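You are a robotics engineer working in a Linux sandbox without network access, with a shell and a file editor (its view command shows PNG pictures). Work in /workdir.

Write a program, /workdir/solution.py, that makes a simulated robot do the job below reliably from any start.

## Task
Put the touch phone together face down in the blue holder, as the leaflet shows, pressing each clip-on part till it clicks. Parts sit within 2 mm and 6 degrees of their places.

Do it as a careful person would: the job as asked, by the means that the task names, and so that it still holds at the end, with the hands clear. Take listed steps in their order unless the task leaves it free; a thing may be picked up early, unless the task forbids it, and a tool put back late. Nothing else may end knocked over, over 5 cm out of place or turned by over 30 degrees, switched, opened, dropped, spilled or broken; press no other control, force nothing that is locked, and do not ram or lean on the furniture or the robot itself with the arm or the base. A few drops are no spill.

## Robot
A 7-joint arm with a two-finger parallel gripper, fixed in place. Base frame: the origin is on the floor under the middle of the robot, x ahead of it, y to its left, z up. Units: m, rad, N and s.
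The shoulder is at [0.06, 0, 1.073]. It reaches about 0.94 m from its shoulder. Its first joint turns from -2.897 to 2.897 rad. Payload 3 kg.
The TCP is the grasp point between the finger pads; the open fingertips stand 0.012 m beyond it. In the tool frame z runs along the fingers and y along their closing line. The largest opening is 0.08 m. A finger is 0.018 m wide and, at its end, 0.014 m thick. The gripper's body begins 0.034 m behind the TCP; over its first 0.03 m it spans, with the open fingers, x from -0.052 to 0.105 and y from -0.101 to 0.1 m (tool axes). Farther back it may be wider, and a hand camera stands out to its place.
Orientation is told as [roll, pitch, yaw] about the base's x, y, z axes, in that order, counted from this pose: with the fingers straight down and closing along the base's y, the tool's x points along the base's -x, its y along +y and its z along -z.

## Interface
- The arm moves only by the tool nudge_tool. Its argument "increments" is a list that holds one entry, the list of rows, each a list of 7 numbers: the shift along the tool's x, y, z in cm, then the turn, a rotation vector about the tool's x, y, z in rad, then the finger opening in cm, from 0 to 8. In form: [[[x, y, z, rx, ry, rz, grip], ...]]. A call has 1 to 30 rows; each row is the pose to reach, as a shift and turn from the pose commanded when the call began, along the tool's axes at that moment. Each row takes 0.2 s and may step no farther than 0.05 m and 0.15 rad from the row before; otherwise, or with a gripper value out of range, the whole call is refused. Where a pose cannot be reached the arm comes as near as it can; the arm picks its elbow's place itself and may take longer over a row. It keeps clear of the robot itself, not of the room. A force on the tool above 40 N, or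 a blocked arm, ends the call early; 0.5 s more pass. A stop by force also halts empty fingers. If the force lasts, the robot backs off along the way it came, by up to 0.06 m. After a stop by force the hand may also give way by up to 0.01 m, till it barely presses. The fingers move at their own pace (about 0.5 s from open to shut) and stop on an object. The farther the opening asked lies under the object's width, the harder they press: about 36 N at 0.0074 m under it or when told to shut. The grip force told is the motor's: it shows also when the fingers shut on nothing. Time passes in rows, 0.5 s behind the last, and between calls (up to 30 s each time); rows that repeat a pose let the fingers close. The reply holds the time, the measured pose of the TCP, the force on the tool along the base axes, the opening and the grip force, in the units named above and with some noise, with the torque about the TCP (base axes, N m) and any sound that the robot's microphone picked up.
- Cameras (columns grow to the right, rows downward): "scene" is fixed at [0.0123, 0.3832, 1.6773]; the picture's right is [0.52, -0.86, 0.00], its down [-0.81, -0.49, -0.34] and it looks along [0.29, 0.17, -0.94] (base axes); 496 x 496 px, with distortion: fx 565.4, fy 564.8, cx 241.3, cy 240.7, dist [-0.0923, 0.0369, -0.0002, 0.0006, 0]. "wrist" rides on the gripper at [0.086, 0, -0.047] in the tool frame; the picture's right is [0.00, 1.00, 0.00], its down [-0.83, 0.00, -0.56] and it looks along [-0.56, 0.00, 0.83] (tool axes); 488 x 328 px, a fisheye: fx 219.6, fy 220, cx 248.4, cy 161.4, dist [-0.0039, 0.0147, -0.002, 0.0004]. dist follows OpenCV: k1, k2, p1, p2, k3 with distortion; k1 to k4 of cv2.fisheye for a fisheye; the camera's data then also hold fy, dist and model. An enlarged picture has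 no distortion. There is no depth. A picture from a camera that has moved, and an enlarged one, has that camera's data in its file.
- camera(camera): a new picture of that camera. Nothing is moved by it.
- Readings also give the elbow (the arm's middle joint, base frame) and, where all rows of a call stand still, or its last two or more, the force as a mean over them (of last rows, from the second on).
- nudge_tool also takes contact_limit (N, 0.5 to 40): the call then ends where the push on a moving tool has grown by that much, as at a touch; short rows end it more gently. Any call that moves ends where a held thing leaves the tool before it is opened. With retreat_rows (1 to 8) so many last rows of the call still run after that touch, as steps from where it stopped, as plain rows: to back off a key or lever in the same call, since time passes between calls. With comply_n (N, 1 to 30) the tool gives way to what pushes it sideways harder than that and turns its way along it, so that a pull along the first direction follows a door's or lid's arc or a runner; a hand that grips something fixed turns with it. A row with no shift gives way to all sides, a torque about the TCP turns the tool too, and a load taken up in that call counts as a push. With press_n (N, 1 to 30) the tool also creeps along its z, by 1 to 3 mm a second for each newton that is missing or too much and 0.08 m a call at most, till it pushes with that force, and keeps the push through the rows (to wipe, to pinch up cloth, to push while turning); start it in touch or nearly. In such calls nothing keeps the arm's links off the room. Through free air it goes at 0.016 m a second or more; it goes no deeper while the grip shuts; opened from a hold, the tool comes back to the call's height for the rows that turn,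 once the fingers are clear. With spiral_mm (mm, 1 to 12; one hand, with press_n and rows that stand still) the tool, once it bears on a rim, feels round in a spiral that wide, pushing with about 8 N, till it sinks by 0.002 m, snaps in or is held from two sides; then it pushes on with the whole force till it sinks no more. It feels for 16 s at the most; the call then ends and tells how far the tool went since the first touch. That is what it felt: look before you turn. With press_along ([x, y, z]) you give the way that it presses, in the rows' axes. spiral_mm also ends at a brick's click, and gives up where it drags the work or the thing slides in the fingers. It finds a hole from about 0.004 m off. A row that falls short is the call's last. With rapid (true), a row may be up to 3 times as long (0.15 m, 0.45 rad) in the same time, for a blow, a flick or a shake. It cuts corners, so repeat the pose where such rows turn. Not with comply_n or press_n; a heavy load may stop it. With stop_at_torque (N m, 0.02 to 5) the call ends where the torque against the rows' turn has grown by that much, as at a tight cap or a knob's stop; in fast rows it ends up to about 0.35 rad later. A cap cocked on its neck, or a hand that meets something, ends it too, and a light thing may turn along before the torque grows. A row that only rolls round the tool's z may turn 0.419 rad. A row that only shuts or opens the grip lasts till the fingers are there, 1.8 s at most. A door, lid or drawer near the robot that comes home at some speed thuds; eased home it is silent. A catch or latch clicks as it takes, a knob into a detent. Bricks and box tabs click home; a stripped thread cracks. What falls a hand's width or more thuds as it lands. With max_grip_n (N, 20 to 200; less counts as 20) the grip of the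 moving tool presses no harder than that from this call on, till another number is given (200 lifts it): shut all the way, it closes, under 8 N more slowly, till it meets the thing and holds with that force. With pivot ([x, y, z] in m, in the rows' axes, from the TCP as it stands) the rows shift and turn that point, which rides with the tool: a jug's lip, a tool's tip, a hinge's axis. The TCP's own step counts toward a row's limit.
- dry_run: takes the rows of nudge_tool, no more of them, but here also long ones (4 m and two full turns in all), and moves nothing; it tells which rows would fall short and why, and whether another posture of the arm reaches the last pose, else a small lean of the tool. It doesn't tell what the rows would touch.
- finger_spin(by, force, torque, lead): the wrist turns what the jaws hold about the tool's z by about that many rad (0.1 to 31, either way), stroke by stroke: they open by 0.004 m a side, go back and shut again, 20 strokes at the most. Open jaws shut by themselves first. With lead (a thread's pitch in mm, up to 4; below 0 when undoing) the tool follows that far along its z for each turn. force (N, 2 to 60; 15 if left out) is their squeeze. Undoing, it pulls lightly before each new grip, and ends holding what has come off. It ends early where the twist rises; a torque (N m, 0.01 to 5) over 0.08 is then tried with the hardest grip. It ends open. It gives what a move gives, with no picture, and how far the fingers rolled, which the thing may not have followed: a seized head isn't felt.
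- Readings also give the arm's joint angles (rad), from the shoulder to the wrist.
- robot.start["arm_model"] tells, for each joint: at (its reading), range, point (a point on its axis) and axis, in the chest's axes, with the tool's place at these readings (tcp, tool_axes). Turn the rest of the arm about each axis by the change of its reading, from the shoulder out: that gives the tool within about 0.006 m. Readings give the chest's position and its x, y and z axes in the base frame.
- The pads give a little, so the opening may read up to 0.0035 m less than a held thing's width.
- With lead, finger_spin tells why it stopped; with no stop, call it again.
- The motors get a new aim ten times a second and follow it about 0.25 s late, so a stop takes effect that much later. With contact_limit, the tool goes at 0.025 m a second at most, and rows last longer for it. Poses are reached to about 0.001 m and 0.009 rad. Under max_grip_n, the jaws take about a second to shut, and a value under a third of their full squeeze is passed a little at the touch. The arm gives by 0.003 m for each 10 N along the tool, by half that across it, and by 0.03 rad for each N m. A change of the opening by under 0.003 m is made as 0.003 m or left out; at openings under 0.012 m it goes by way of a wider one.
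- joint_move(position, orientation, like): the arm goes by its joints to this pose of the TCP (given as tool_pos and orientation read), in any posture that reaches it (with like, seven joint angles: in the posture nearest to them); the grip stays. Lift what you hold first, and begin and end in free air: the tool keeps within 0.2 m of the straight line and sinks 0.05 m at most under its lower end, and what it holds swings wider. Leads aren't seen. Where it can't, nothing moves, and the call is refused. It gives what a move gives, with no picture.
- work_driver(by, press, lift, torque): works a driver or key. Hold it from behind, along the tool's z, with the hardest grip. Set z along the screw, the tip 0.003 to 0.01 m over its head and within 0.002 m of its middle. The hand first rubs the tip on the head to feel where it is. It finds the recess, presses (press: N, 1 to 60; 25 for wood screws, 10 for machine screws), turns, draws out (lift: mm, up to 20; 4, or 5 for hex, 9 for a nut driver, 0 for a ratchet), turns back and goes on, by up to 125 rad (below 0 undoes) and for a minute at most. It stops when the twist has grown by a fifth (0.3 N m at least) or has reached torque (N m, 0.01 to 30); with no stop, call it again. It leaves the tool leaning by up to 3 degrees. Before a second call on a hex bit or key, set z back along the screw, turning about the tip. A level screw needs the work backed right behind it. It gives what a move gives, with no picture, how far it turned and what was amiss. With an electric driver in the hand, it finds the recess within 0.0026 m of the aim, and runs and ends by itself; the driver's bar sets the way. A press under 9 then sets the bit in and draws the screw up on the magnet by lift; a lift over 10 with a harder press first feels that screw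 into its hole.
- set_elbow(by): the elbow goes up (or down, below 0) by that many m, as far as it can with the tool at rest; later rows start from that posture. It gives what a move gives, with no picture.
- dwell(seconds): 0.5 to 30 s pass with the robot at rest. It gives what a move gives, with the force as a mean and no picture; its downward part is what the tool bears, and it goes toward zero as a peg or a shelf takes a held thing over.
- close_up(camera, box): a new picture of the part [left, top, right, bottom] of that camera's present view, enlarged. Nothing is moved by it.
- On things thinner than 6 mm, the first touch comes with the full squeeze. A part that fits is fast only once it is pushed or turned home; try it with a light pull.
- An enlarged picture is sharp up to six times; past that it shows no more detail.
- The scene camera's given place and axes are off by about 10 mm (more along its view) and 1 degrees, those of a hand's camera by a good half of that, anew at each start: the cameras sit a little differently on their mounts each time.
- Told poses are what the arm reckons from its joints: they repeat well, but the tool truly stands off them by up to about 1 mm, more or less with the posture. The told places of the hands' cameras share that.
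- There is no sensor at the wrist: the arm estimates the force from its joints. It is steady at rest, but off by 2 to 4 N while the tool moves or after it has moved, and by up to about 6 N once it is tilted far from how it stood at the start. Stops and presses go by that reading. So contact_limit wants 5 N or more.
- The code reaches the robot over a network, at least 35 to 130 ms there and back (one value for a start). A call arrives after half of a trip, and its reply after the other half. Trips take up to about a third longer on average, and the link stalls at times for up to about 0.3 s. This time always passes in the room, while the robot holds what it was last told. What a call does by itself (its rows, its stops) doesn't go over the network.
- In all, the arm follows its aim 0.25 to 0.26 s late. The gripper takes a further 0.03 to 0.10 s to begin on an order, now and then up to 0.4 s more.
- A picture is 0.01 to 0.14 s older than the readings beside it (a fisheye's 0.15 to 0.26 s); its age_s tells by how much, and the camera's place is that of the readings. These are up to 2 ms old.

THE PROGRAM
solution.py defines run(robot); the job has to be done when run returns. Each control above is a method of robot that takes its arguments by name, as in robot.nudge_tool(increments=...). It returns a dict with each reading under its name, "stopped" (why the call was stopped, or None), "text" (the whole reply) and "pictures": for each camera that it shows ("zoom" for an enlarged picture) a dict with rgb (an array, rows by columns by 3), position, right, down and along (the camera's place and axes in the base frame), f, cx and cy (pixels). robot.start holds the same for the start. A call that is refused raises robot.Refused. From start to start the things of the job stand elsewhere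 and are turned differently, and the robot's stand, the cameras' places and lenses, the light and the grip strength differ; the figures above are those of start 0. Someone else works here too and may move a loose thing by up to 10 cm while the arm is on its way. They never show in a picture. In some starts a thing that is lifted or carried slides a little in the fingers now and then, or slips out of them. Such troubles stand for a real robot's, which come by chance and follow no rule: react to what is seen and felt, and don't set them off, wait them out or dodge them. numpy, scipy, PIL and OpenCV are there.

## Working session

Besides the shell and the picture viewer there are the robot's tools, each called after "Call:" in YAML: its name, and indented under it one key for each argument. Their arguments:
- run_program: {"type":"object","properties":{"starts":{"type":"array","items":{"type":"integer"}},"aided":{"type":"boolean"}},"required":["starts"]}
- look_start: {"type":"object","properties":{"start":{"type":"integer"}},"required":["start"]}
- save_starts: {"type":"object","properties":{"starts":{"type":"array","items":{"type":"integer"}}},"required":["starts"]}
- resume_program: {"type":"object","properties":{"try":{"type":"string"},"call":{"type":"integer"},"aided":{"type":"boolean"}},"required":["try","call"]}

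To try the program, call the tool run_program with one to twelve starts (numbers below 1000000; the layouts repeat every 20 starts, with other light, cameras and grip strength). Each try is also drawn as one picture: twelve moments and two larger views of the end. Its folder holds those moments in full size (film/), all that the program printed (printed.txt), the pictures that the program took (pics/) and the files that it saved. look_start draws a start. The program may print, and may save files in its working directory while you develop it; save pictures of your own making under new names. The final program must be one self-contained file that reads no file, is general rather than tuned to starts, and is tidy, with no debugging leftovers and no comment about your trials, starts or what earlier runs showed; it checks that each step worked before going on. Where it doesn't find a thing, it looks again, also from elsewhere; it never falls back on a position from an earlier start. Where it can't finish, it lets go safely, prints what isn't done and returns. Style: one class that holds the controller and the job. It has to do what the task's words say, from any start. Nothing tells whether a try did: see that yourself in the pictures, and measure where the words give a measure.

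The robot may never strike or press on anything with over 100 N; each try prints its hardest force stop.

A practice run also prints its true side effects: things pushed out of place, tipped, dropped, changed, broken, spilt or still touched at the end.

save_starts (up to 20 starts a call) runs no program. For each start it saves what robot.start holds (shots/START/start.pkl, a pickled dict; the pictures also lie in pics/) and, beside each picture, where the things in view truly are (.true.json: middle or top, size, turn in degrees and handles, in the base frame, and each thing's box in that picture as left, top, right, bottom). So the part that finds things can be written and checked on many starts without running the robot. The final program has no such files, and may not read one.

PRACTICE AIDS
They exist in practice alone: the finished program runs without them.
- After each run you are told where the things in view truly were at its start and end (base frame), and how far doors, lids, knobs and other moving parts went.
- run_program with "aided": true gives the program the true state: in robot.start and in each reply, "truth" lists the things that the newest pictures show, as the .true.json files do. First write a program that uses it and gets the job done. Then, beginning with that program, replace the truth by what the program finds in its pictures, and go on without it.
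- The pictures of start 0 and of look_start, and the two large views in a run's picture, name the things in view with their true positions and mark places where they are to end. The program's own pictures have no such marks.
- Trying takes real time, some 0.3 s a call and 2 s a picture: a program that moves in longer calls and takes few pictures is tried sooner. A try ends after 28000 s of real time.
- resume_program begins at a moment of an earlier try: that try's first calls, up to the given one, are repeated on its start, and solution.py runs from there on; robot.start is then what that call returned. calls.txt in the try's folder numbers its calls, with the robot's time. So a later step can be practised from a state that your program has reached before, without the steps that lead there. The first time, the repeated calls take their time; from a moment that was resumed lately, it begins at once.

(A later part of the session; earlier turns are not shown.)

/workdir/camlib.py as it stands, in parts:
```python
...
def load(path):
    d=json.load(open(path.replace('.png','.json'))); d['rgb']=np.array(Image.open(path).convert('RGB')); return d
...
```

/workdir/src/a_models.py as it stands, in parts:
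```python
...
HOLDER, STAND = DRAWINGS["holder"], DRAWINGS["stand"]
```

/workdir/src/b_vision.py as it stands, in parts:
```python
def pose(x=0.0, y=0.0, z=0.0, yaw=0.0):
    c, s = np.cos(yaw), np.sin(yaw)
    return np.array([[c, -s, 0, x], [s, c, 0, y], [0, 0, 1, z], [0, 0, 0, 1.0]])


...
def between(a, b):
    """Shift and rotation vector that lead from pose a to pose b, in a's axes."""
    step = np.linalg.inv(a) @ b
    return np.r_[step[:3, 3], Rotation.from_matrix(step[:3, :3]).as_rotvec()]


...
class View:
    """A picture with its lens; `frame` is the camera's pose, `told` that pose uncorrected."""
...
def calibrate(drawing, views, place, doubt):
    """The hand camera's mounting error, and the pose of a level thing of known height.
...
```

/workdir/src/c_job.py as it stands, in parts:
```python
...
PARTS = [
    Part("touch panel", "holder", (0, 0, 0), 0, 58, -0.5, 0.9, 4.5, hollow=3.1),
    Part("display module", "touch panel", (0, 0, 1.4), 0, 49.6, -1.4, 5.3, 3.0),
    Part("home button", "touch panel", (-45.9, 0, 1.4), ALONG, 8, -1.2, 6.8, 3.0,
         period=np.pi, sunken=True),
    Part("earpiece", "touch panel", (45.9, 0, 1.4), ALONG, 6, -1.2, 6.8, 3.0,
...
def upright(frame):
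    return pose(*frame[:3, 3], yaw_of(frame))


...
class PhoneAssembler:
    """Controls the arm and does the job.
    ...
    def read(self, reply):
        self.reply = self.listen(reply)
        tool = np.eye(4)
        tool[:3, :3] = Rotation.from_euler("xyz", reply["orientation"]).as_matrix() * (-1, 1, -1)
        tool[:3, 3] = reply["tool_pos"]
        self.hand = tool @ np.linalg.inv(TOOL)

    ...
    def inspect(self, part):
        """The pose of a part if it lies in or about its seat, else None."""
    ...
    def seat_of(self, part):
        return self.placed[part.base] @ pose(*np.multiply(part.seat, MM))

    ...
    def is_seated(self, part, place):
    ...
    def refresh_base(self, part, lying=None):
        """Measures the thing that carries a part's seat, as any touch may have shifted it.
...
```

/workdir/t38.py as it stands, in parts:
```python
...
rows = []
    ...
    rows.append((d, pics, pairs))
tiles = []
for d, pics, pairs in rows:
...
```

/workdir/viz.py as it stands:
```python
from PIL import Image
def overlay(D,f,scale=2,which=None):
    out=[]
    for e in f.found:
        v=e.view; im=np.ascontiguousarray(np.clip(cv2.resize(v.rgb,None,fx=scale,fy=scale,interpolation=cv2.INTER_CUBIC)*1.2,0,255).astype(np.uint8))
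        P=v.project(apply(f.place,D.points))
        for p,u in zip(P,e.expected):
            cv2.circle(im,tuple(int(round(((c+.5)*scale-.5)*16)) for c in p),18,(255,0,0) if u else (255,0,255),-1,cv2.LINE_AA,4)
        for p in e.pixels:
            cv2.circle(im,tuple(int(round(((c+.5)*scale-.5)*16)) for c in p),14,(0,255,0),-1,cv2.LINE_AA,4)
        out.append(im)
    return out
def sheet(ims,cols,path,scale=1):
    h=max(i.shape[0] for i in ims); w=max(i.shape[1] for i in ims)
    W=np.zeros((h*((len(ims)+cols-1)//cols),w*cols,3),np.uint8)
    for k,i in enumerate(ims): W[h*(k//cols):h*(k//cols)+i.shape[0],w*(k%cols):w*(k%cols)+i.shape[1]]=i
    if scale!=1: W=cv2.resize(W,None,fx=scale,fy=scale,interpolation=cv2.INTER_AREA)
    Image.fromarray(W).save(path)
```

View /workdir/pics/o.png

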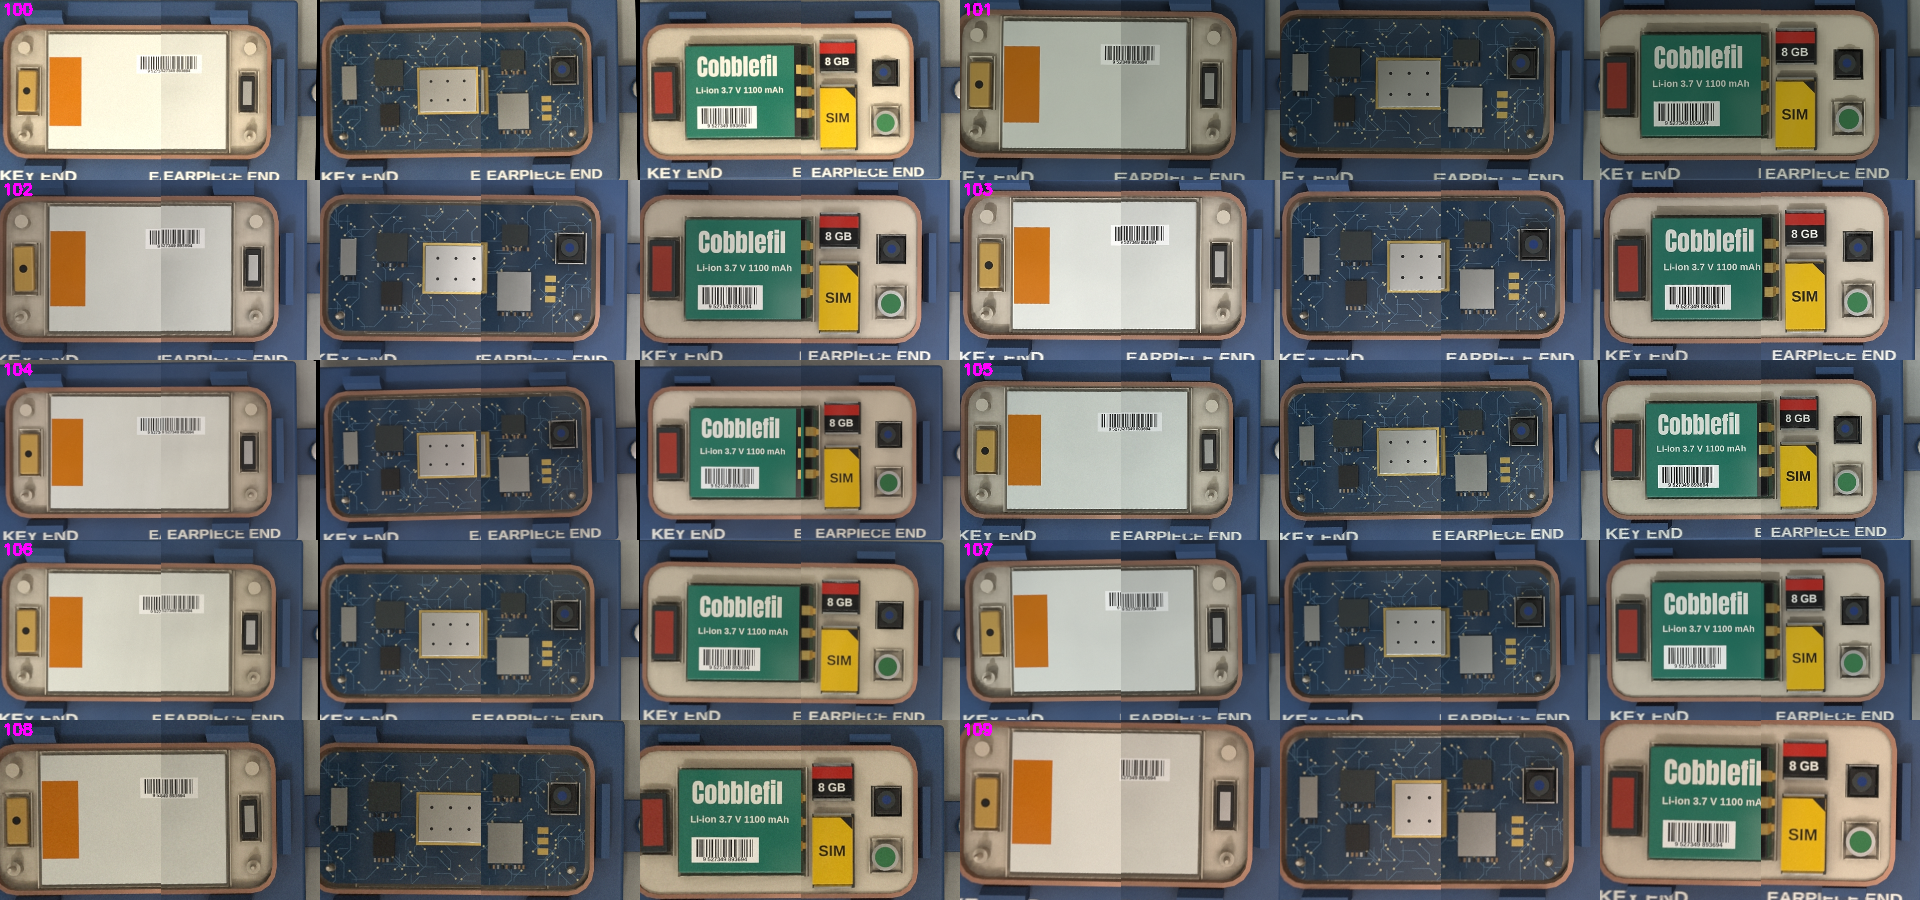

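Call:
run_program:
  starts: [110,111,112,113,114,115,116,117,118,119]

```text
start 110: the program ran to its end; ended at 884 s after 541 calls; force stops 0; side effects: none; picture: runs/039_start110/film.png
truly, at the start (base frame, m): touch panel middle [0.062, 0.695, 0.76], turned -45.0 degrees; white display module middle [0.121, 0.754, 0.757], turned -45.0 degrees; earpiece middle [0.146, 0.595, 0.757], turned -48.0 degrees; home button middle [0.178, 0.559, 0.757], turned -48.0 degrees; main board middle [0.177, 0.811, 0.757], turned -45.0 degrees; ringer middle [0.179, 0.625, 0.758], turned -48.0 degrees; coin motor middle [0.211, 0.589, 0.758], turned -48.0 degrees; shield can middle [0.21, 0.524, 0.757], turned -48.0 degrees; square camera middle [0.242, 0.488, 0.76], turned -48.0 degrees; inner frame middle [0.329, 0.413, 0.759], turned -49.0 degrees; yellow sim card middle [0.243, 0.553, 0.756], turned -48.0 degrees; memory card middle [0.275, 0.518, 0.756], turned -48.0 degrees; teal battery middle [0.392, 0.469, 0.758], turned -49.0 degrees; rose gold cover middle [0.454, 0.523, 0.759], turned -49.0 degrees; green charging lead middle [0.489, 0.298, 0.742]; red charging lead middle [0.567, 0.221, 0.742]
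truly, at the end (base frame, m): touch panel middle [0.28, 0.662, 0.762], turned -45.0 degrees; inner frame middle [0.28, 0.662, 0.766], turned -45.0 degrees; rose gold cover middle [0.28, 0.662, 0.771], turned -45.0 degrees; small parts rest middle [0.21, 0.556, 0.748], turned -48.0 degrees; panel rest middle [0.121, 0.754, 0.748], turned -45.0 degrees; frame rest middle [0.392, 0.469, 0.75], turned -49.0 degrees; leaflet middle [0.409, 0.79, 0.873], turned -45.0 degrees
The phone is put together.

start 111: the program ran to its end; ended at 884 s after 565 calls; force stops 0; side effects: none; picture: runs/039_start111/film.png
truly, at the start (base frame, m): touch panel middle [0.168, 0.73, 0.76], turned -45.0 degrees; white display module middle [0.227, 0.79, 0.757], turned -45.0 degrees; earpiece middle [0.221, 0.616, 0.757], turned -45.0 degrees; home button middle [0.255, 0.582, 0.757], turned -45.0 degrees; main board middle [0.284, 0.846, 0.757], turned -45.0 degrees; ringer middle [0.252, 0.647, 0.758], turned -45.0 degrees; coin motor middle [0.286, 0.613, 0.758], turned -45.0 degrees; shield can middle [0.289, 0.548, 0.757], turned -45.0 degrees; square camera middle [0.323, 0.514, 0.76], turned -45.0 degrees; inner frame middle [0.43, 0.45, 0.759], turned -50.0 degrees; yellow sim card middle [0.32, 0.579, 0.756], turned -45.0 degrees; memory card middle [0.354, 0.545, 0.756], turned -45.0 degrees; teal battery middle [0.495, 0.504, 0.758], turned -50.0 degrees; rose gold cover middle [0.558, 0.556, 0.759], turned -50.0 degrees; green charging lead middle [0.595, 0.334, 0.742]; red charging lead middle [0.673, 0.256, 0.742]
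truly, at the end (base frame, m): touch panel middle [0.386, 0.697, 0.762], turned -45.0 degrees; inner frame middle [0.386, 0.697, 0.766], turned -45.0 degrees; rose gold cover middle [0.386, 0.697, 0.771], turned -44.0 degrees; small parts rest middle [0.287, 0.581, 0.748], turned -45.0 degrees; panel rest middle [0.227, 0.789, 0.748], turned -45.0 degrees; frame rest middle [0.495, 0.504, 0.75], turned -50.0 degrees; leaflet middle [0.515, 0.826, 0.873], turned -45.0 degrees; green wide plug middle [0.64, 0.415, 0.744], turned -45.0 degrees; green charging lead middle [0.595, 0.334, 0.742]
The phone is put together.

start 112: the program ran to its end; ended at 933 s after 568 calls; force stops 0; side effects: none; picture: runs/039_start112/film.png
truly, at the start (base frame, m): touch panel middle [0.097, 0.73, 0.76], turned -45.0 degrees; white display module middle [0.156, 0.79, 0.757], turned -45.0 degrees; earpiece middle [0.159, 0.643, 0.757], turned -45.0 degrees; home button middle [0.193, 0.609, 0.757], turned -45.0 degrees; main board middle [0.213, 0.846, 0.757], turned -45.0 degrees; ringer middle [0.19, 0.674, 0.758], turned -45.0 degrees; coin motor middle [0.224, 0.64, 0.758], turned -45.0 degrees; shield can middle [0.227, 0.575, 0.757], turned -45.0 degrees; square camera middle [0.261, 0.541, 0.76], turned -45.0 degrees; inner frame middle [0.349, 0.479, 0.759], turned -45.0 degrees; yellow sim card middle [0.258, 0.606, 0.756], turned -45.0 degrees; memory card middle [0.292, 0.572, 0.756], turned -45.0 degrees; teal battery middle [0.408, 0.538, 0.758], turned -45.0 degrees; rose gold cover middle [0.466, 0.596, 0.759], turned -45.0 degrees; small parts rest middle [0.226, 0.607, 0.748], turned -45.0 degrees; frame rest middle [0.408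, 0.538, 0.75], turned -45.0 degrees
truly, at the end (base frame, m): touch panel middle [0.315, 0.697, 0.762], turned -45.0 degrees; inner frame middle [0.315, 0.696, 0.766], turned -45.0 degrees; rose gold cover middle [0.315, 0.696, 0.771], turned -45.0 degrees; small parts rest middle [0.226, 0.607, 0.748], turned -45.0 degrees; panel rest middle [0.157, 0.789, 0.748], turned -45.0 degrees; frame rest middle [0.408, 0.539, 0.75], turned -45.0 degrees; leaflet middle [0.435, 0.838, 0.873], turned -45.0 degrees; green wide plug middle [0.57, 0.415, 0.744], turned -45.0 degrees; green charging lead middle [0.525, 0.334, 0.742]
The phone is put together.

start 113: the program ran to its end; ended at 838 s after 541 calls; force stops 0; side effects: none; picture: runs/039_start113/film.png
truly, at the start (base frame, m): touch panel middle [0.062, 0.695, 0.76], turned -45.0 degrees; white display module middle [0.121, 0.754, 0.757], turned -45.0 degrees; earpiece middle [0.141, 0.609, 0.757], turned -43.0 degrees; home button middle [0.176, 0.576, 0.757], turned -43.0 degrees; main board middle [0.177, 0.811, 0.757], turned -45.0 degrees; ringer middle [0.172, 0.641, 0.758], turned -43.0 degrees; coin motor middle [0.207, 0.608, 0.758], turned -43.0 degrees; shield can middle [0.211, 0.543, 0.757], turned -43.0 degrees; square camera middle [0.246, 0.51, 0.76], turned -43.0 degrees; inner frame middle [0.321, 0.412, 0.759], turned -43.0 degrees; yellow sim card middle [0.241, 0.575, 0.756], turned -43.0 degrees; memory card middle [0.276, 0.542, 0.756], turned -43.0 degrees; teal battery middle [0.378, 0.474, 0.758], turned -43.0 degrees; rose gold cover middle [0.434, 0.534, 0.759], turned -43.0 degrees; green charging lead middle [0.489, 0.298, 0.742]; red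 charging lead middle [0.567, 0.221, 0.742]
truly, at the end (base frame, m): touch panel middle [0.28, 0.661, 0.762], turned -45.0 degrees; inner frame middle [0.28, 0.661, 0.766], turned -45.0 degrees; rose gold cover middle [0.28, 0.661, 0.771], turned -45.0 degrees; small parts rest middle [0.209, 0.576, 0.748], turned -43.0 degrees; panel rest middle [0.121, 0.754, 0.748], turned -45.0 degrees; frame rest middle [0.378, 0.474, 0.75], turned -43.0 degrees; leaflet middle [0.409, 0.79, 0.873], turned -45.0 degrees; green wide plug middle [0.534, 0.38, 0.744], turned -45.0 degrees; green charging lead middle [0.489, 0.298, 0.742]
The phone is put together.

start 114: the program ran to its end; ended at 1001 s after 608 calls; force stops 0; side effects: none; picture: runs/039_start114/film.png
truly, at the start (base frame, m): touch panel middle [0.168, 0.73, 0.76], turned -45.0 degrees; white display module middle [0.227, 0.79, 0.757], turned -45.0 degrees; earpiece middle [0.228, 0.627, 0.757], turned -45.0 degrees; home button middle [0.262, 0.594, 0.757], turned -45.0 degrees; main board middle [0.284, 0.846, 0.757], turned -45.0 degrees; ringer middle [0.259, 0.659, 0.758], turned -45.0 degrees; coin motor middle [0.293, 0.625, 0.758], turned -45.0 degrees; shield can middle [0.297, 0.56, 0.757], turned -45.0 degrees; square camera middle [0.331, 0.526, 0.76], turned -45.0 degrees; inner frame middle [0.426, 0.457, 0.759], turned -49.0 degrees; yellow sim card middle [0.328, 0.591, 0.756], turned -45.0 degrees; memory card middle [0.362, 0.557, 0.756], turned -45.0 degrees; teal battery middle [0.49, 0.512, 0.758], turned -49.0 degrees; rose gold cover middle [0.552, 0.565, 0.759], turned -49.0 degrees; green charging lead middle [0.595, 0.334, 0.742]; red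 charging lead middle [0.673, 0.256, 0.742]
truly, at the end (base frame, m): touch panel middle [0.385, 0.697, 0.762], turned -45.0 degrees; inner frame middle [0.385, 0.697, 0.766], turned -45.0 degrees; rose gold cover middle [0.385, 0.697, 0.771], turned -45.0 degrees; small parts rest middle [0.295, 0.592, 0.748], turned -45.0 degrees; panel rest middle [0.228, 0.789, 0.748], turned -45.0 degrees; frame rest middle [0.49, 0.51, 0.75], turned -50.0 degrees; leaflet middle [0.515, 0.826, 0.873], turned -45.0 degrees; green wide plug middle [0.64, 0.415, 0.744], turned -45.0 degrees; green charging lead middle [0.595, 0.334, 0.742]
The phone is put together.

start 115: the program ran to its end; ended at 882 s after 545 calls; force stops 0; side effects: none; picture: runs/039_start115/film.png
truly, at the start (base frame, m): touch panel middle [0.168, 0.589, 0.76], turned -45.0 degrees; white display module middle [0.227, 0.648, 0.757], turned -45.0 degrees; earpiece middle [0.227, 0.471, 0.757], turned -41.0 degrees; home button middle [0.263, 0.44, 0.757], turned -41.0 degrees; main board middle [0.284, 0.705, 0.757], turned -45.0 degrees; ringer middle [0.256, 0.505, 0.758], turned -41.0 degrees; coin motor middle [0.292, 0.473, 0.758], turned -41.0 degrees; shield can middle [0.3, 0.409, 0.757], turned -41.0 degrees; square camera middle [0.336, 0.377, 0.76], turned -41.0 degrees; inner frame middle [0.449, 0.299, 0.759], turned -41.0 degrees; yellow sim card middle [0.328, 0.442, 0.756], turned -41.0 degrees; memory card middle [0.365, 0.411, 0.756], turned -41.0 degrees; teal battery middle [0.504, 0.363, 0.758], turned -41.0 degrees; rose gold cover middle [0.558, 0.425, 0.759], turned -41.0 degrees; small parts rest middle [0.296, 0.441, 0.748], turned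 -41.0 degrees; frame rest middle [0.504, 0.363, 0.75], turned -41.0 degrees
truly, at the end (base frame, m): touch panel middle [0.386, 0.555, 0.762], turned -45.0 degrees; inner frame middle [0.386, 0.555, 0.766], turned -45.0 degrees; rose gold cover middle [0.386, 0.555, 0.771], turned -45.0 degrees; small parts rest middle [0.296, 0.441, 0.748], turned -41.0 degrees; panel rest middle [0.228, 0.649, 0.748], turned -45.0 degrees; frame rest middle [0.504, 0.364, 0.75], turned -41.0 degrees; leaflet middle [0.521, 0.682, 0.873], turned -45.0 degrees; green wide plug middle [0.64, 0.274, 0.744], turned -45.0 degrees; green charging lead middle [0.595, 0.192, 0.742]
The phone is put together.

start 116: the program ran to its end; ended at 829 s after 520 calls; force stops 0; side effects: none; picture: runs/039_start116/film.png
truly, at the start (base frame, m): touch panel middle [0.132, 0.624, 0.76], turned -45.0 degrees; white display module middle [0.192, 0.684, 0.757], turned -45.0 degrees; earpiece middle [0.194, 0.537, 0.757], turned -45.0 degrees; home button middle [0.228, 0.503, 0.757], turned -45.0 degrees; main board middle [0.248, 0.74, 0.757], turned -45.0 degrees; ringer middle [0.226, 0.568, 0.758], turned -45.0 degrees; coin motor middle [0.26, 0.534, 0.758], turned -45.0 degrees; shield can middle [0.262, 0.469, 0.757], turned -45.0 degrees; square camera middle [0.296, 0.435, 0.76], turned -45.0 degrees; inner frame middle [0.379, 0.348, 0.759], turned -44.0 degrees; yellow sim card middle [0.293, 0.5, 0.756], turned -45.0 degrees; memory card middle [0.327, 0.466, 0.756], turned -45.0 degrees; teal battery middle [0.437, 0.408, 0.758], turned -44.0 degrees; rose gold cover middle [0.494, 0.467, 0.759], turned -44.0 degrees; small parts rest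 middle [0.261, 0.501, 0.748], turned -45.0 degrees; panel rest middle [0.192, 0.684, 0.748], turned -45.0 degrees
truly, at the end (base frame, m): touch panel middle [0.351, 0.59, 0.762], turned -45.0 degrees; inner frame middle [0.351, 0.59, 0.766], turned -45.0 degrees; rose gold cover middle [0.351, 0.59, 0.771], turned -45.0 degrees; small parts rest middle [0.261, 0.502, 0.748], turned -45.0 degrees; panel rest middle [0.193, 0.684, 0.748], turned -45.0 degrees; frame rest middle [0.437, 0.408, 0.75], turned -44.0 degrees; leaflet middle [0.479, 0.72, 0.873], turned -45.0 degrees; green wide plug middle [0.605, 0.309, 0.744], turned -45.0 degrees; green charging lead middle [0.56, 0.228, 0.742]
The phone is put together.

start 117: the program ran to its end; ended at 854 s after 534 calls; force stops 0; side effects: none; picture: runs/039_start117/film.png
truly, at the start (base frame, m): touch panel middle [0.585, 0.498, 0.76], turned -90.0 degrees; white display module middle [0.669, 0.498, 0.757], turned -90.0 degrees; earpiece middle [0.567, 0.392, 0.757], turned -90.0 degrees; home button middle [0.567, 0.344, 0.757], turned -90.0 degrees; main board middle [0.749, 0.498, 0.757], turned -90.0 degrees; ringer middle [0.611, 0.392, 0.758], turned -90.0 degrees; coin motor middle [0.611, 0.344, 0.758], turned -90.0 degrees; shield can middle [0.567, 0.296, 0.757], turned -90.0 degrees; square camera middle [0.567, 0.248, 0.76], turned -90.0 degrees; inner frame middle [0.566, 0.128, 0.759], turned -88.0 degrees; yellow sim card middle [0.611, 0.296, 0.756], turned -90.0 degrees; memory card middle [0.611, 0.248, 0.756], turned -90.0 degrees; teal battery middle [0.65, 0.131, 0.758], turned -88.0 degrees; rose gold cover middle [0.732, 0.133, 0.759], turned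 -88.0 degrees; small parts rest middle [0.589, 0.32, 0.748], turned -90.0 degrees; panel rest middle [0.669, 0.498, 0.748], turned -90.0 degrees
truly, at the end (base frame, m): touch panel middle [0.716, 0.32, 0.762], turned -90.0 degrees; inner frame middle [0.715, 0.32, 0.766], turned -90.0 degrees; rose gold cover middle [0.715, 0.32, 0.771], turned -90.0 degrees; small parts rest middle [0.589, 0.32, 0.748], turned -90.0 degrees; panel rest middle [0.669, 0.498, 0.748], turned -90.0 degrees; frame rest middle [0.651, 0.131, 0.75], turned -88.0 degrees; leaflet middle [0.902, 0.349, 0.873], turned -90.0 degrees; green wide plug middle [0.696, -0.059, 0.744], turned -90.0 degrees
The phone is put together.

start 118: the program ran to its end; ended at 906 s after 572 calls; force stops 0; side effects: none; picture: runs/039_start118/film.png
truly, at the start (base frame, m): touch panel middle [0.168, 0.73, 0.76], turned -45.0 degrees; white display module middle [0.227, 0.79, 0.757], turned -45.0 degrees; earpiece middle [0.23, 0.643, 0.757], turned -45.0 degrees; home button middle [0.264, 0.609, 0.757], turned -45.0 degrees; main board middle [0.284, 0.846, 0.757], turned -45.0 degrees; ringer middle [0.261, 0.674, 0.758], turned -45.0 degrees; coin motor middle [0.295, 0.64, 0.758], turned -45.0 degrees; shield can middle [0.298, 0.575, 0.757], turned -45.0 degrees; square camera middle [0.332, 0.541, 0.76], turned -45.0 degrees; inner frame middle [0.42, 0.459, 0.759], turned -43.0 degrees; yellow sim card middle [0.329, 0.606, 0.756], turned -45.0 degrees; memory card middle [0.363, 0.572, 0.756], turned -45.0 degrees; teal battery middle [0.478, 0.52, 0.758], turned -43.0 degrees; rose gold cover middle [0.534, 0.58, 0.759], turned -43.0 degrees
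truly, at the end (base frame, m): touch panel middle [0.386, 0.698, 0.762], turned -45.0 degrees; inner frame middle [0.386, 0.698, 0.766], turned -45.0 degrees; rose gold cover middle [0.386, 0.698, 0.771], turned -45.0 degrees; small parts rest middle [0.296, 0.607, 0.748], turned -45.0 degrees; panel rest middle [0.228, 0.79, 0.748], turned -45.0 degrees; frame rest middle [0.479, 0.521, 0.75], turned -44.0 degrees; leaflet middle [0.515, 0.826, 0.873], turned -45.0 degrees
The phone is put together.

start 119: the program ran to its end; ended at 1032 s after 631 calls; force stops 0; side effects: none; picture: runs/039_start119/film.png
truly, at the start (base frame, m): touch panel middle [0.225, 0.718, 0.76], turned -45.0 degrees; white display module middle [0.284, 0.777, 0.757], turned -45.0 degrees; earpiece middle [0.301, 0.643, 0.757], turned -45.0 degrees; home button middle [0.334, 0.609, 0.757], turned -45.0 degrees; main board middle [0.341, 0.834, 0.757], turned -45.0 degrees; ringer middle [0.332, 0.674, 0.758], turned -45.0 degrees; coin motor middle [0.366, 0.64, 0.758], turned -45.0 degrees; shield can middle [0.368, 0.575, 0.757], turned -45.0 degrees; square camera middle [0.402, 0.541, 0.76], turned -45.0 degrees; inner frame middle [0.482, 0.452, 0.759], turned -48.0 degrees; yellow sim card middle [0.4, 0.606, 0.756], turned -45.0 degrees; memory card middle [0.433, 0.572, 0.756], turned -45.0 degrees; teal battery middle [0.544, 0.508, 0.758], turned -48.0 degrees; rose gold cover middle [0.605, 0.562, 0.759], turned -48.0 degrees; small parts rest middle [0.367, 0.607, 0.748], turned -45.0 degrees
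truly, at the end (base frame, m): touch panel middle [0.457, 0.697, 0.762], turned -45.0 degrees; inner frame middle [0.456, 0.697, 0.766], turned -45.0 degrees; rose gold cover middle [0.456, 0.697, 0.771], turned -45.0 degrees; small parts rest middle [0.367, 0.608, 0.748], turned -45.0 degrees; panel rest middle [0.284, 0.778, 0.748], turned -45.0 degrees; frame rest middle [0.544, 0.508, 0.75], turned -48.0 degrees; leaflet middle [0.585, 0.826, 0.873], turned -45.0 degrees; green wide plug middle [0.711, 0.415, 0.744], turned -45.0 degrees; green charging lead middle [0.666, 0.334, 0.742]
The phone is put together.
```

```bash
cd /workdir; python3 - <<'E'
import glob, json
for lay in (1,12,15,17):
    for s in range(lay,62,20):
        for f in glob.glob(f"shots/{s}/pics/*.true.json"):
            d=json.load(open(f)); d=d if isinstance(d,list) else d.get("things",d)
            for t in d:
                if t["name"]=="leaflet": print(s, f.split("/")[-1], t.get("centre"))
E
grep -l "MOVED leaflet" runs/*/out.txt; python3 t38.py 039
```

```text
(no output)
```

View /workdir/pics/o.png

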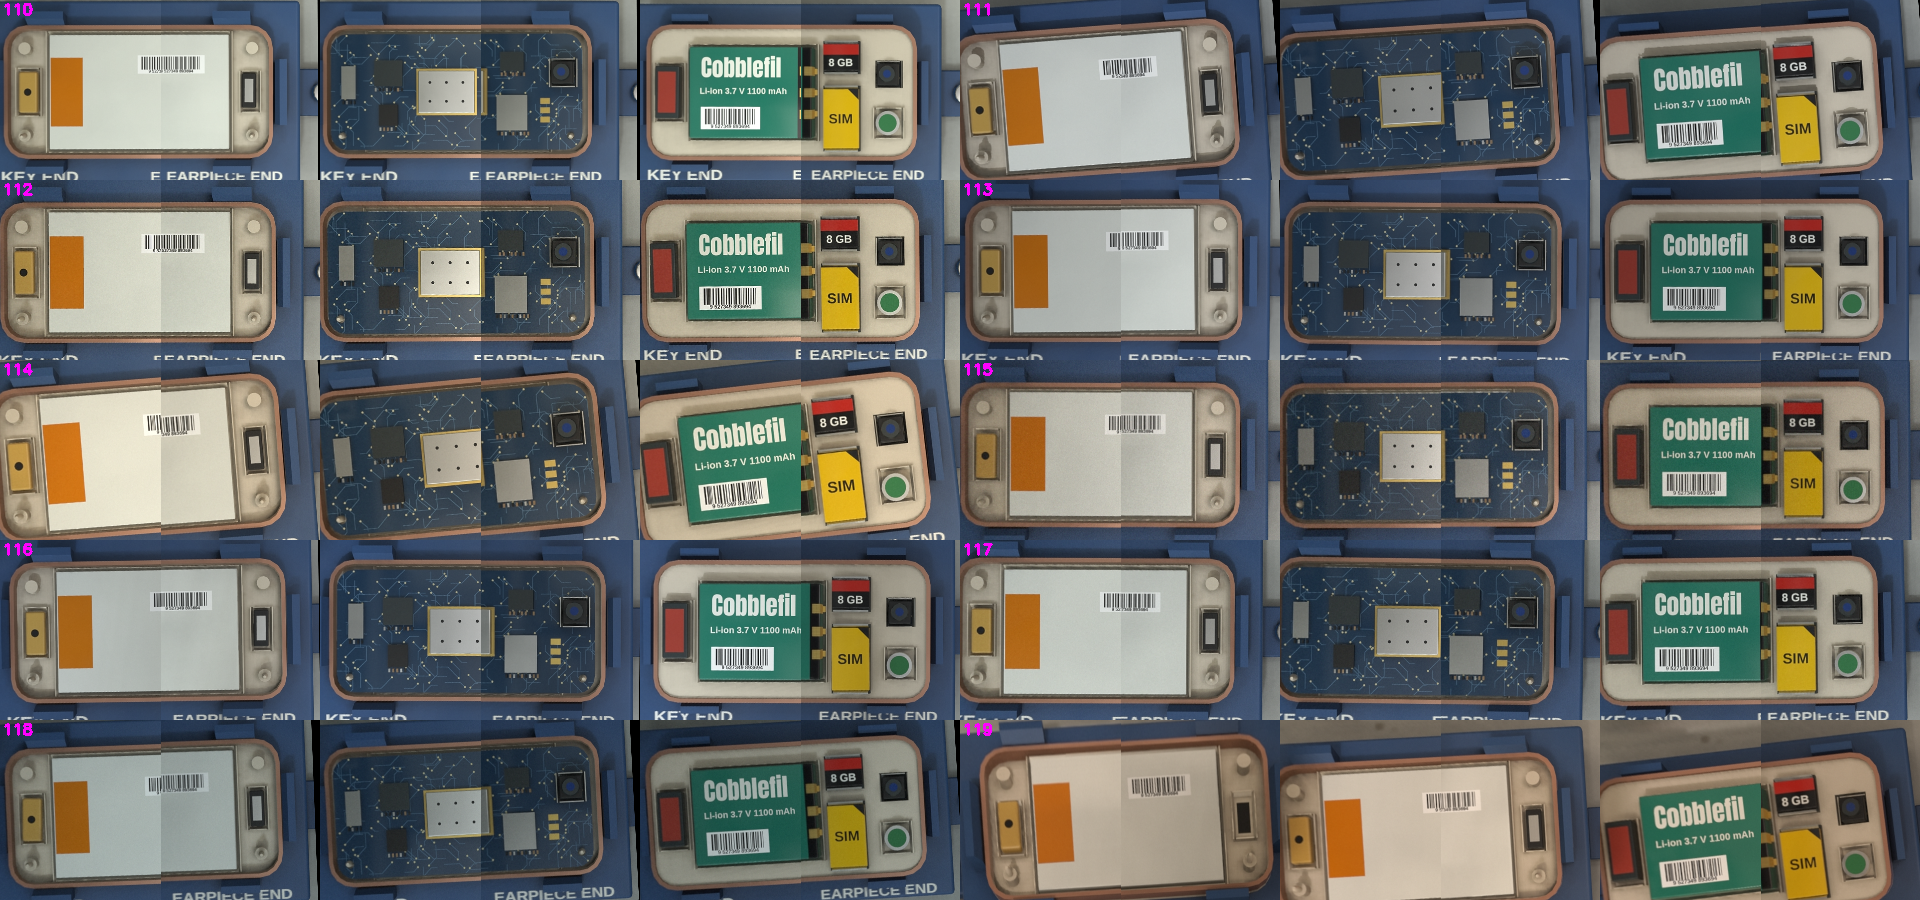

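```bash
cd /workdir && python3 - <<'E'
import glob, cv2, numpy as np, sys
top=[]
for s in (112,115,117):
    f=sorted(glob.glob(f"runs/039_start{s}/film/*.png")); a,b=cv2.imread(f[0]),cv2.imread(f[-1])
    d=np.clip(cv2.absdiff(a,b).astype(int)*3,0,255).astype(np.uint8)
    top+= [cv2.resize(a,(280,280),interpolation=cv2.INTER_AREA),cv2.resize(d,(280,280),interpolation=cv2.INTER_AREA)]
sys.argv=["", "039","119"]; src=open("t38.py").read(); exec(src[:src.index("tiles = []")])
d,pics,pairs=rows[0]; print(pairs)
sel=[p for p in pairs if 85<p<135][:3]
low=[cv2.resize(cv2.imread(pics[p+k][0]),(280,280),interpolation=cv2.INTER_AREA) for p in pairs[-11:-8] for k in (0,1)]
cv2.imwrite("pics/o.png",np.vstack([np.hstack(top),np.hstack(low)]))
E
```

```text
[12, 25, 28, 43, 58, 67, 71, 75, 79, 83, 104, 107, 126, 134, 141, 144, 152, 160, 168, 176, 184, 191]
```

View /workdir/pics/o.png

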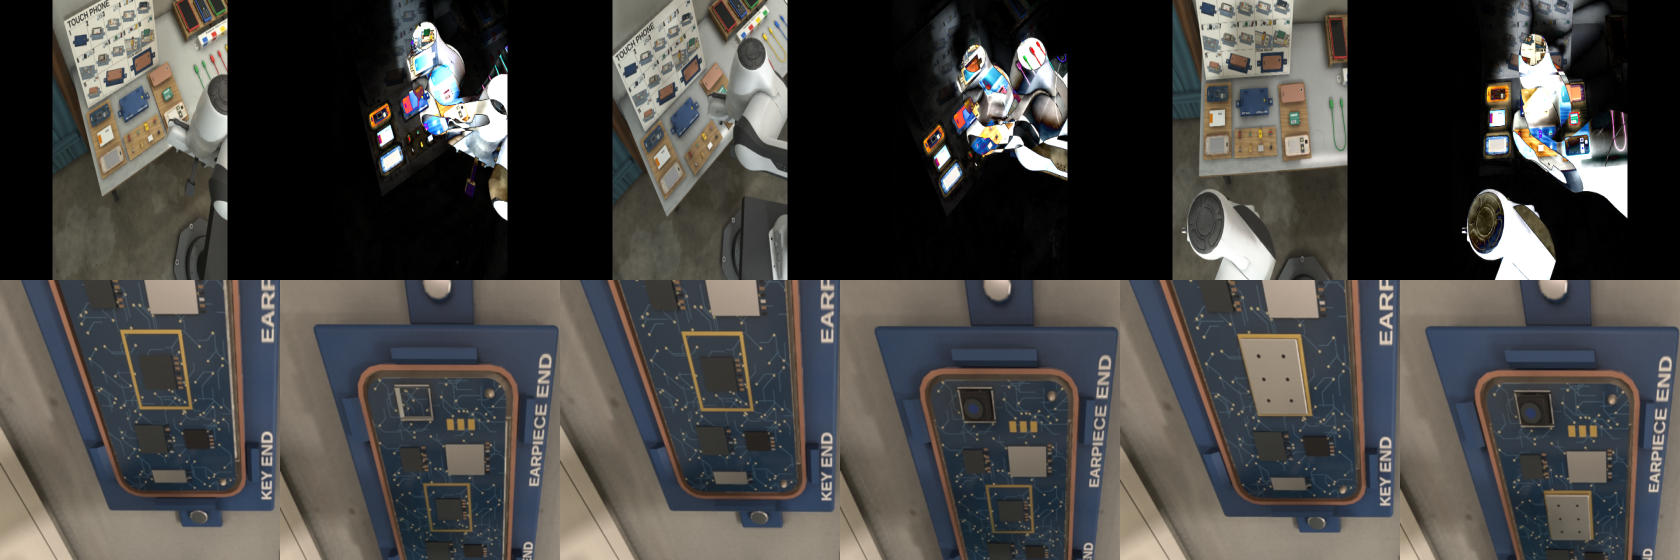

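```bash
cd /workdir && cat > t39.py <<'E'
"""t39.py RUN START first last : the program's pictures in a row."""
import sys, cv2, numpy as np
run_, start_, a_, b_ = sys.argv[1:5]; n_ = int(sys.argv[5]) if len(sys.argv) > 5 else 200
sys.argv = ["", run_, start_]; src = open("t38.py").read(); exec(src[:src.index("tiles = []")])
d, pics, pairs = rows[0]
tiles = []
for i in range(int(a_), int(b_)):
    t = cv2.resize(cv2.imread(pics[i][0]), (n_, n_), interpolation=cv2.INTER_AREA)
    cv2.putText(t, "%d c%s" % (i, pics[i][0].split("/")[-1][:3]), (2, 14), 0, 0.5, (255, 0, 255), 2); tiles.append(t)
per = 1800 // n_
tiles += [tiles[0] * 0] * (-len(tiles) % per)
cv2.imwrite("pics/o.png", np.vstack([np.hstack(tiles[i:i + per]) for i in range(0, len(tiles), per)]))
E
python3 t39.py 039 119 58 85
```

```text
(no output)
```

View /workdir/pics/o.png

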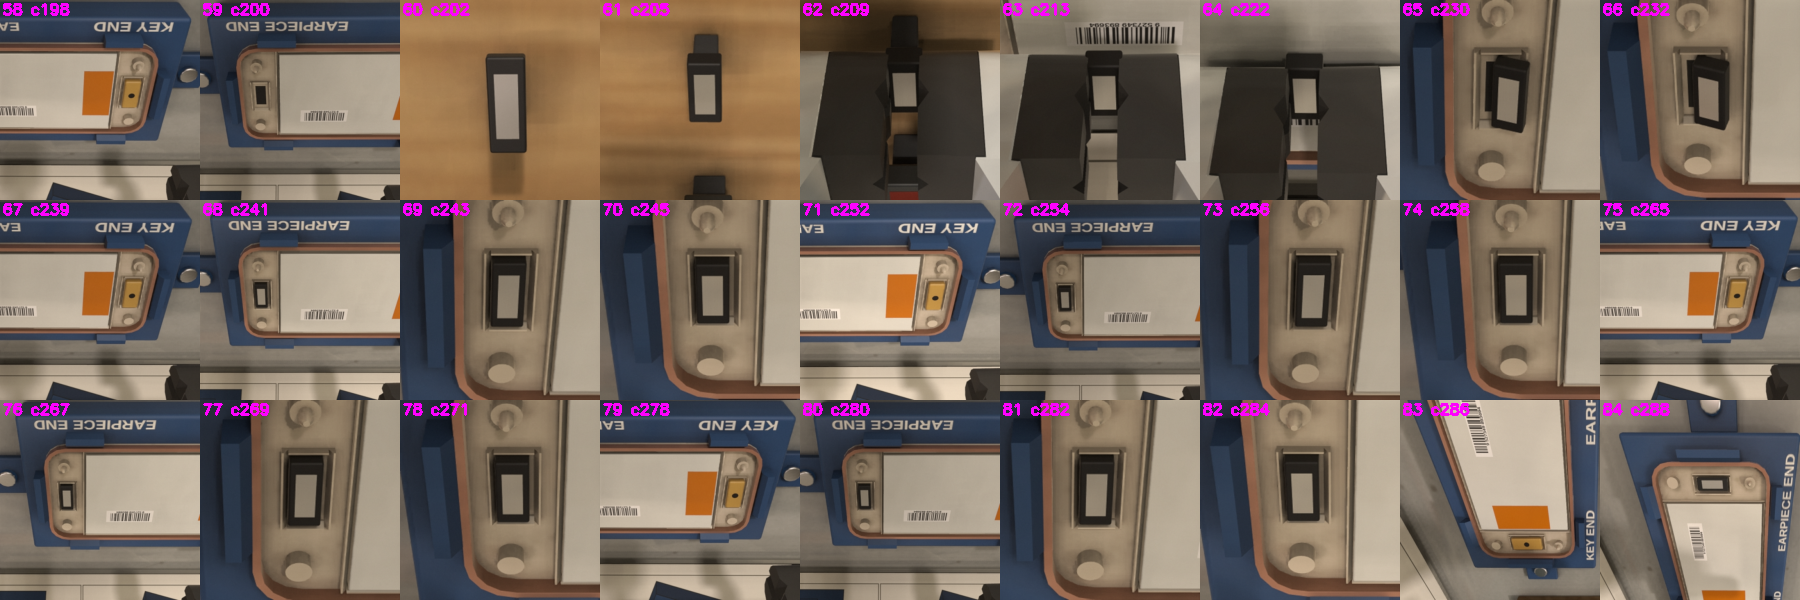

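```bash
cd /workdir && cat > off.py <<'E'
"""Offline access to a final-form run's pictures."""
import glob, json, cv2, numpy as np, importlib.util, sys
np.set_printoptions(suppress=True, precision=2, linewidth=200)
text = open('src/a_models.py').read() + "\n" + open('src/b_vision.py').read() + open('src/c_job.py').read()
exec(text)
class Pics:
    def __init__(self, run, start):
        self.files = sorted(glob.glob(f"runs/{run}_start{start}/pics/*_zoom.json"), key=lambda s: int(s.split("/")[-1].split("_")[0]))
        self.correction = np.eye(4)
    def view(self, i):
        c = json.load(open(self.files[i])); c["rgb"] = cv2.imread(self.files[i][:-5] + ".png")[..., ::-1].copy()
        return View(c, self.correction)
E
python3 t39.py 039 119 0 18 100; python3 - <<'E'
exec(open('/workdir/off.py').read())
p=Pics("039",119)
print([f.split("/")[-1][:3] for f in p.files[:20]])
holder=pose(0.457,0.697,0.758,np.radians(-45))
corr,res=calibrate(HOLDER,[p.view(i) for i in range(1,11)],holder,0.012)
p.correction=corr; holder=upright(res.place); print(res.quality, between(np.eye(4),corr)*1000, holder[:3,3])
job=PhoneAssembler.__new__(PhoneAssembler); job.placed={"holder":holder,"touch panel":holder.copy()}
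job.note=lambda *w: print("  ",*[("q%.2f w%.2f"%(x.quality,x.weakest) if isinstance(x,Fit) else "" if isinstance(x,Drawing) else x) for x in w])
for k in (1,2): job.placed[PARTS[k].name]=job.seat_of(PARTS[k])
part=PARTS[3]; lying=None
for base,ins in ((58,65),(67,69),(71,73),(75,77),(79,81),(83,81)):
    job.look_over=lambda *a,**k:[p.view(base),p.view(base+1)]
    job.refresh_base(part,lying); print(base,"panel in holder",between(holder,job.placed["touch panel"])*1000)
    job.look_over=lambda *a,**k:[p.view(ins),p.view(ins+1)]
    lying=job.inspect(part); print(job.is_seated(part,lying))
E
```

```text
['004', '006', '009', '011', '014', '016', '023', '026', '028', '031', '033', '035', '038', '040', '043', '045', '048', '050', '052', '055']
0.8192261185006046 [ 5.09 -8.12  0.5  10.1   0.85 -1.37] [0.46 0.7  0.76]
   base touch panel [ 0.51 -0.55  0.05  0.19  0.09  0.04] q1.00 w1.00
58 panel in holder [ 0.51 -0.55  0.    0.    0.    0.04]
   match  0.753831684589386 [ -1.6    0.29   0.1   -3.68 128.7   -1.3 ] q0.94 w0.94
   seated earpiece [ -1.6    0.29   0.1   -3.68 128.7   -1.3 ] 0.48390356511856214
False
   base touch panel [ 1.94 -0.22  0.02 -0.02  0.07 -0.45] q0.85 w0.83
67 panel in holder [ 2.45 -0.77  0.    0.    0.   -0.4 ]
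   match  0.8077054619789124 [ -1.5   -0.85  -0.01 -14.22  -6.14   5.51] q0.92 w0.85
   seated earpiece [ -1.5   -0.85  -0.01 -14.22  -6.14   5.51] 0.10983372035716729
False
   base touch panel [ 0.63  1.07 -0.05  0.04 -0.13 -0.29] q0.82 w0.08
71 panel in holder [ 3.08  0.3   0.    0.    0.   -0.69]
   match  0.8060811758041382 [ -2.1   -0.95   0.15 -10.67 -10.28   2.9 ] q0.99 w0.98
   seated earpiece [ -2.1   -0.95   0.15 -10.67 -10.28   2.9 ] 0.2501481442454619
False
   base touch panel [-0.76 -0.12  0.04 -0.03  0.14  0.49] q0.86 w0.84
75 panel in holder [ 2.33  0.18  0.    0.    0.   -0.2 ]
   match  0.8190252184867859 [ -1.43  -0.7    0.41 -15.44  -3.51   3.8 ] q0.98 w0.96
   seated earpiece [ -1.43  -0.7    0.41 -15.44  -3.51   3.8 ] 0.5332244248686416
False
   base touch panel [-1.92  0.13 -0.    0.05  0.1   1.66] q1.00 w1.00
79 panel in holder [0.4  0.32 0.   0.   0.   1.47]
   match  0.8125718235969543 [  0.58  -0.71  -0.03 -13.66 -11.21   3.08] q0.91 w0.84
   seated earpiece [  0.58  -0.71  -0.03 -13.66 -11.21   3.08] 0.09005115484720565
True
   base touch panel [ 0.11 -0.17  0.09  0.17  0.25 -0.87] q1.00 w1.00
83 panel in holder [0.51 0.15 0.   0.   0.   0.59]
   match  0.8137110471725464 [  0.47  -0.47  -0.05 -13.44 -10.53   3.94] q0.90 w0.83
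   seated earpiece [  0.47  -0.47  -0.05 -13.44 -10.53   3.94] 0.0659504584474284
True
```

```bash
cd /workdir && cat lg.py; ls runs/*/log.pkl | sed 's/_start.*//' | uniq -c; grep -h " base \|BADBASE" runs/032_start*/out.txt | head -16 | cut -c1-120
```

```text
import pickle,sys,time,glob
exec(open('/workdir/src/a_models.py').read()+open('/workdir/src/b_vision.py').read()+open('/workdir/src/c_job.py').read()); exec(open('/workdir/viz.py').read())
np.set_printoptions(suppress=True,precision=2,linewidth=190)
class Log:
    def __init__(s,run):
        run=str(run).split(":"); s.dir=glob.glob("/workdir/runs/%03d_*%s"%(int(run[0]),"start"+run[1] if len(run)>1 else ""))[0]
        s.d=pickle.load(open(s.dir+'/log.pkl','rb')); s.corr=s.d['correction']; s.fits=s.d['fits']; s.placed=s.d['placed']
    def view(s,i):
        z=dict(s.d['views'][i]); z['rgb']=cv2.imdecode(z['rgb'],1); v=View(z,s.corr); v.number=i; v.hand=z['hand']; return v
    def views(s,l): return [s.view(i) for i in l]
def residuals(D,f):
    """rows: mark, nx, ny, tilt, outward offset mm, view, px, py"""
    out=[]
    for k,e in enumerate(f.found):
        P=apply(f.place,e.points); N=D.normals[e.index]@f.place[:3,:3].T
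        g=np.sum((e.view.project(P+N*MM)-e.view.project(P))*e.across,axis=1)
        r=-e.misfit(f.place,e.view.frame)/g; s=e.view.frame[:3,3]-P
        t=np.arctan2(-np.sum(s*N,1),s[:,2])
        out.append(np.c_[D.mark[e.index],D.normals[e.index,:2],t,r,np.full(len(r),k),D.points[e.index,:2]*1000])
    return np.vstack(out)
      1 runs/006
      1 runs/007
      4 runs/009
      1 runs/010
     10 runs/012
     10 runs/013
     12 runs/024
     12 runs/025
      1 runs/027
      3 runs/028
      1 runs/029
      6 runs/030
      8 runs/031
      8 runs/032
      1 runs/033
      1 runs/034
      6 runs/035
      6 runs/036
      6 runs/037
c30 base holder [ 0.04  0.06 -0.14 -0.09 -0.08 -0.02] q=1.00 w=1.00 fit#2 v11
c85 base touch panel [-0.05 -0.15  0.03 -0.04 -0.09  0.31] q=0.98 w=0.96 fit#8 v31
c110 base touch panel [-0.22 -0.06 -0.    0.14  0.58  1.35] q=0.58 w=0.01 fit#12 v39
c143 base touch panel [ 0.04 -0.19  0.04  0.22  0.44 -0.43] q=0.57 w=0.01 fit#17 v48
c176 base touch panel [ 0.13  0.33 -0.05  0.03  0.39 -0.73] q=0.45 w=0.01 fit#22 v57
c220 base main board [ 0.12  0.02 -0.    0.05 -0.21 -0.06] q=0.95 w=0.93 fit#28 v72
c265 base main board [ 0.52  0.17 -0.06  0.03 -0.62  0.24] q=0.96 w=0.92 fit#32 v86
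c307 base touch panel [ 0.53 -0.35  0.03 -0.07 -0.18 -2.89] q=0.54 w=0.14 fit#37 v97
c345 base inner frame [-0.05 -0.15  0.09  0.51 -0.02 -0.66] q=1.00 w=1.00 fit#41 v107
c372 base inner frame [ 0.14  0.02  0.19  0.41 -0.08 -0.05] q=1.00 w=1.00 fit#45 v116
c399 base inner frame [-0.08  0.03  0.15 -0.15  0.36 -0.13] q=0.99 w=0.88 fit#49 v124
c430 base inner frame [-0.09  0.43 -0.11 -0.03  0.4   1.7 ] q=0.95 w=0.52 fit#53 v133
c459 base inner frame [ 0.36  0.09  0.05 -0.07  0.02 -0.5 ] q=0.89 w=0.04 fit#57 v142
c491 base inner frame [-0.36 -0.34  0.06 -0.1   0.23 -1.39] q=0.59 w=0.01 fit#61 v150
c32 base holder [-0.13  0.08 -0.02  0.05 -0.84 -0.08] q=1.00 w=1.00 fit#2 v12
c73 base touch panel [ 0.01 -0.05 -0.02  0.04  0.23  0.73] q=0.99 w=0.98 fit#6 v28
```

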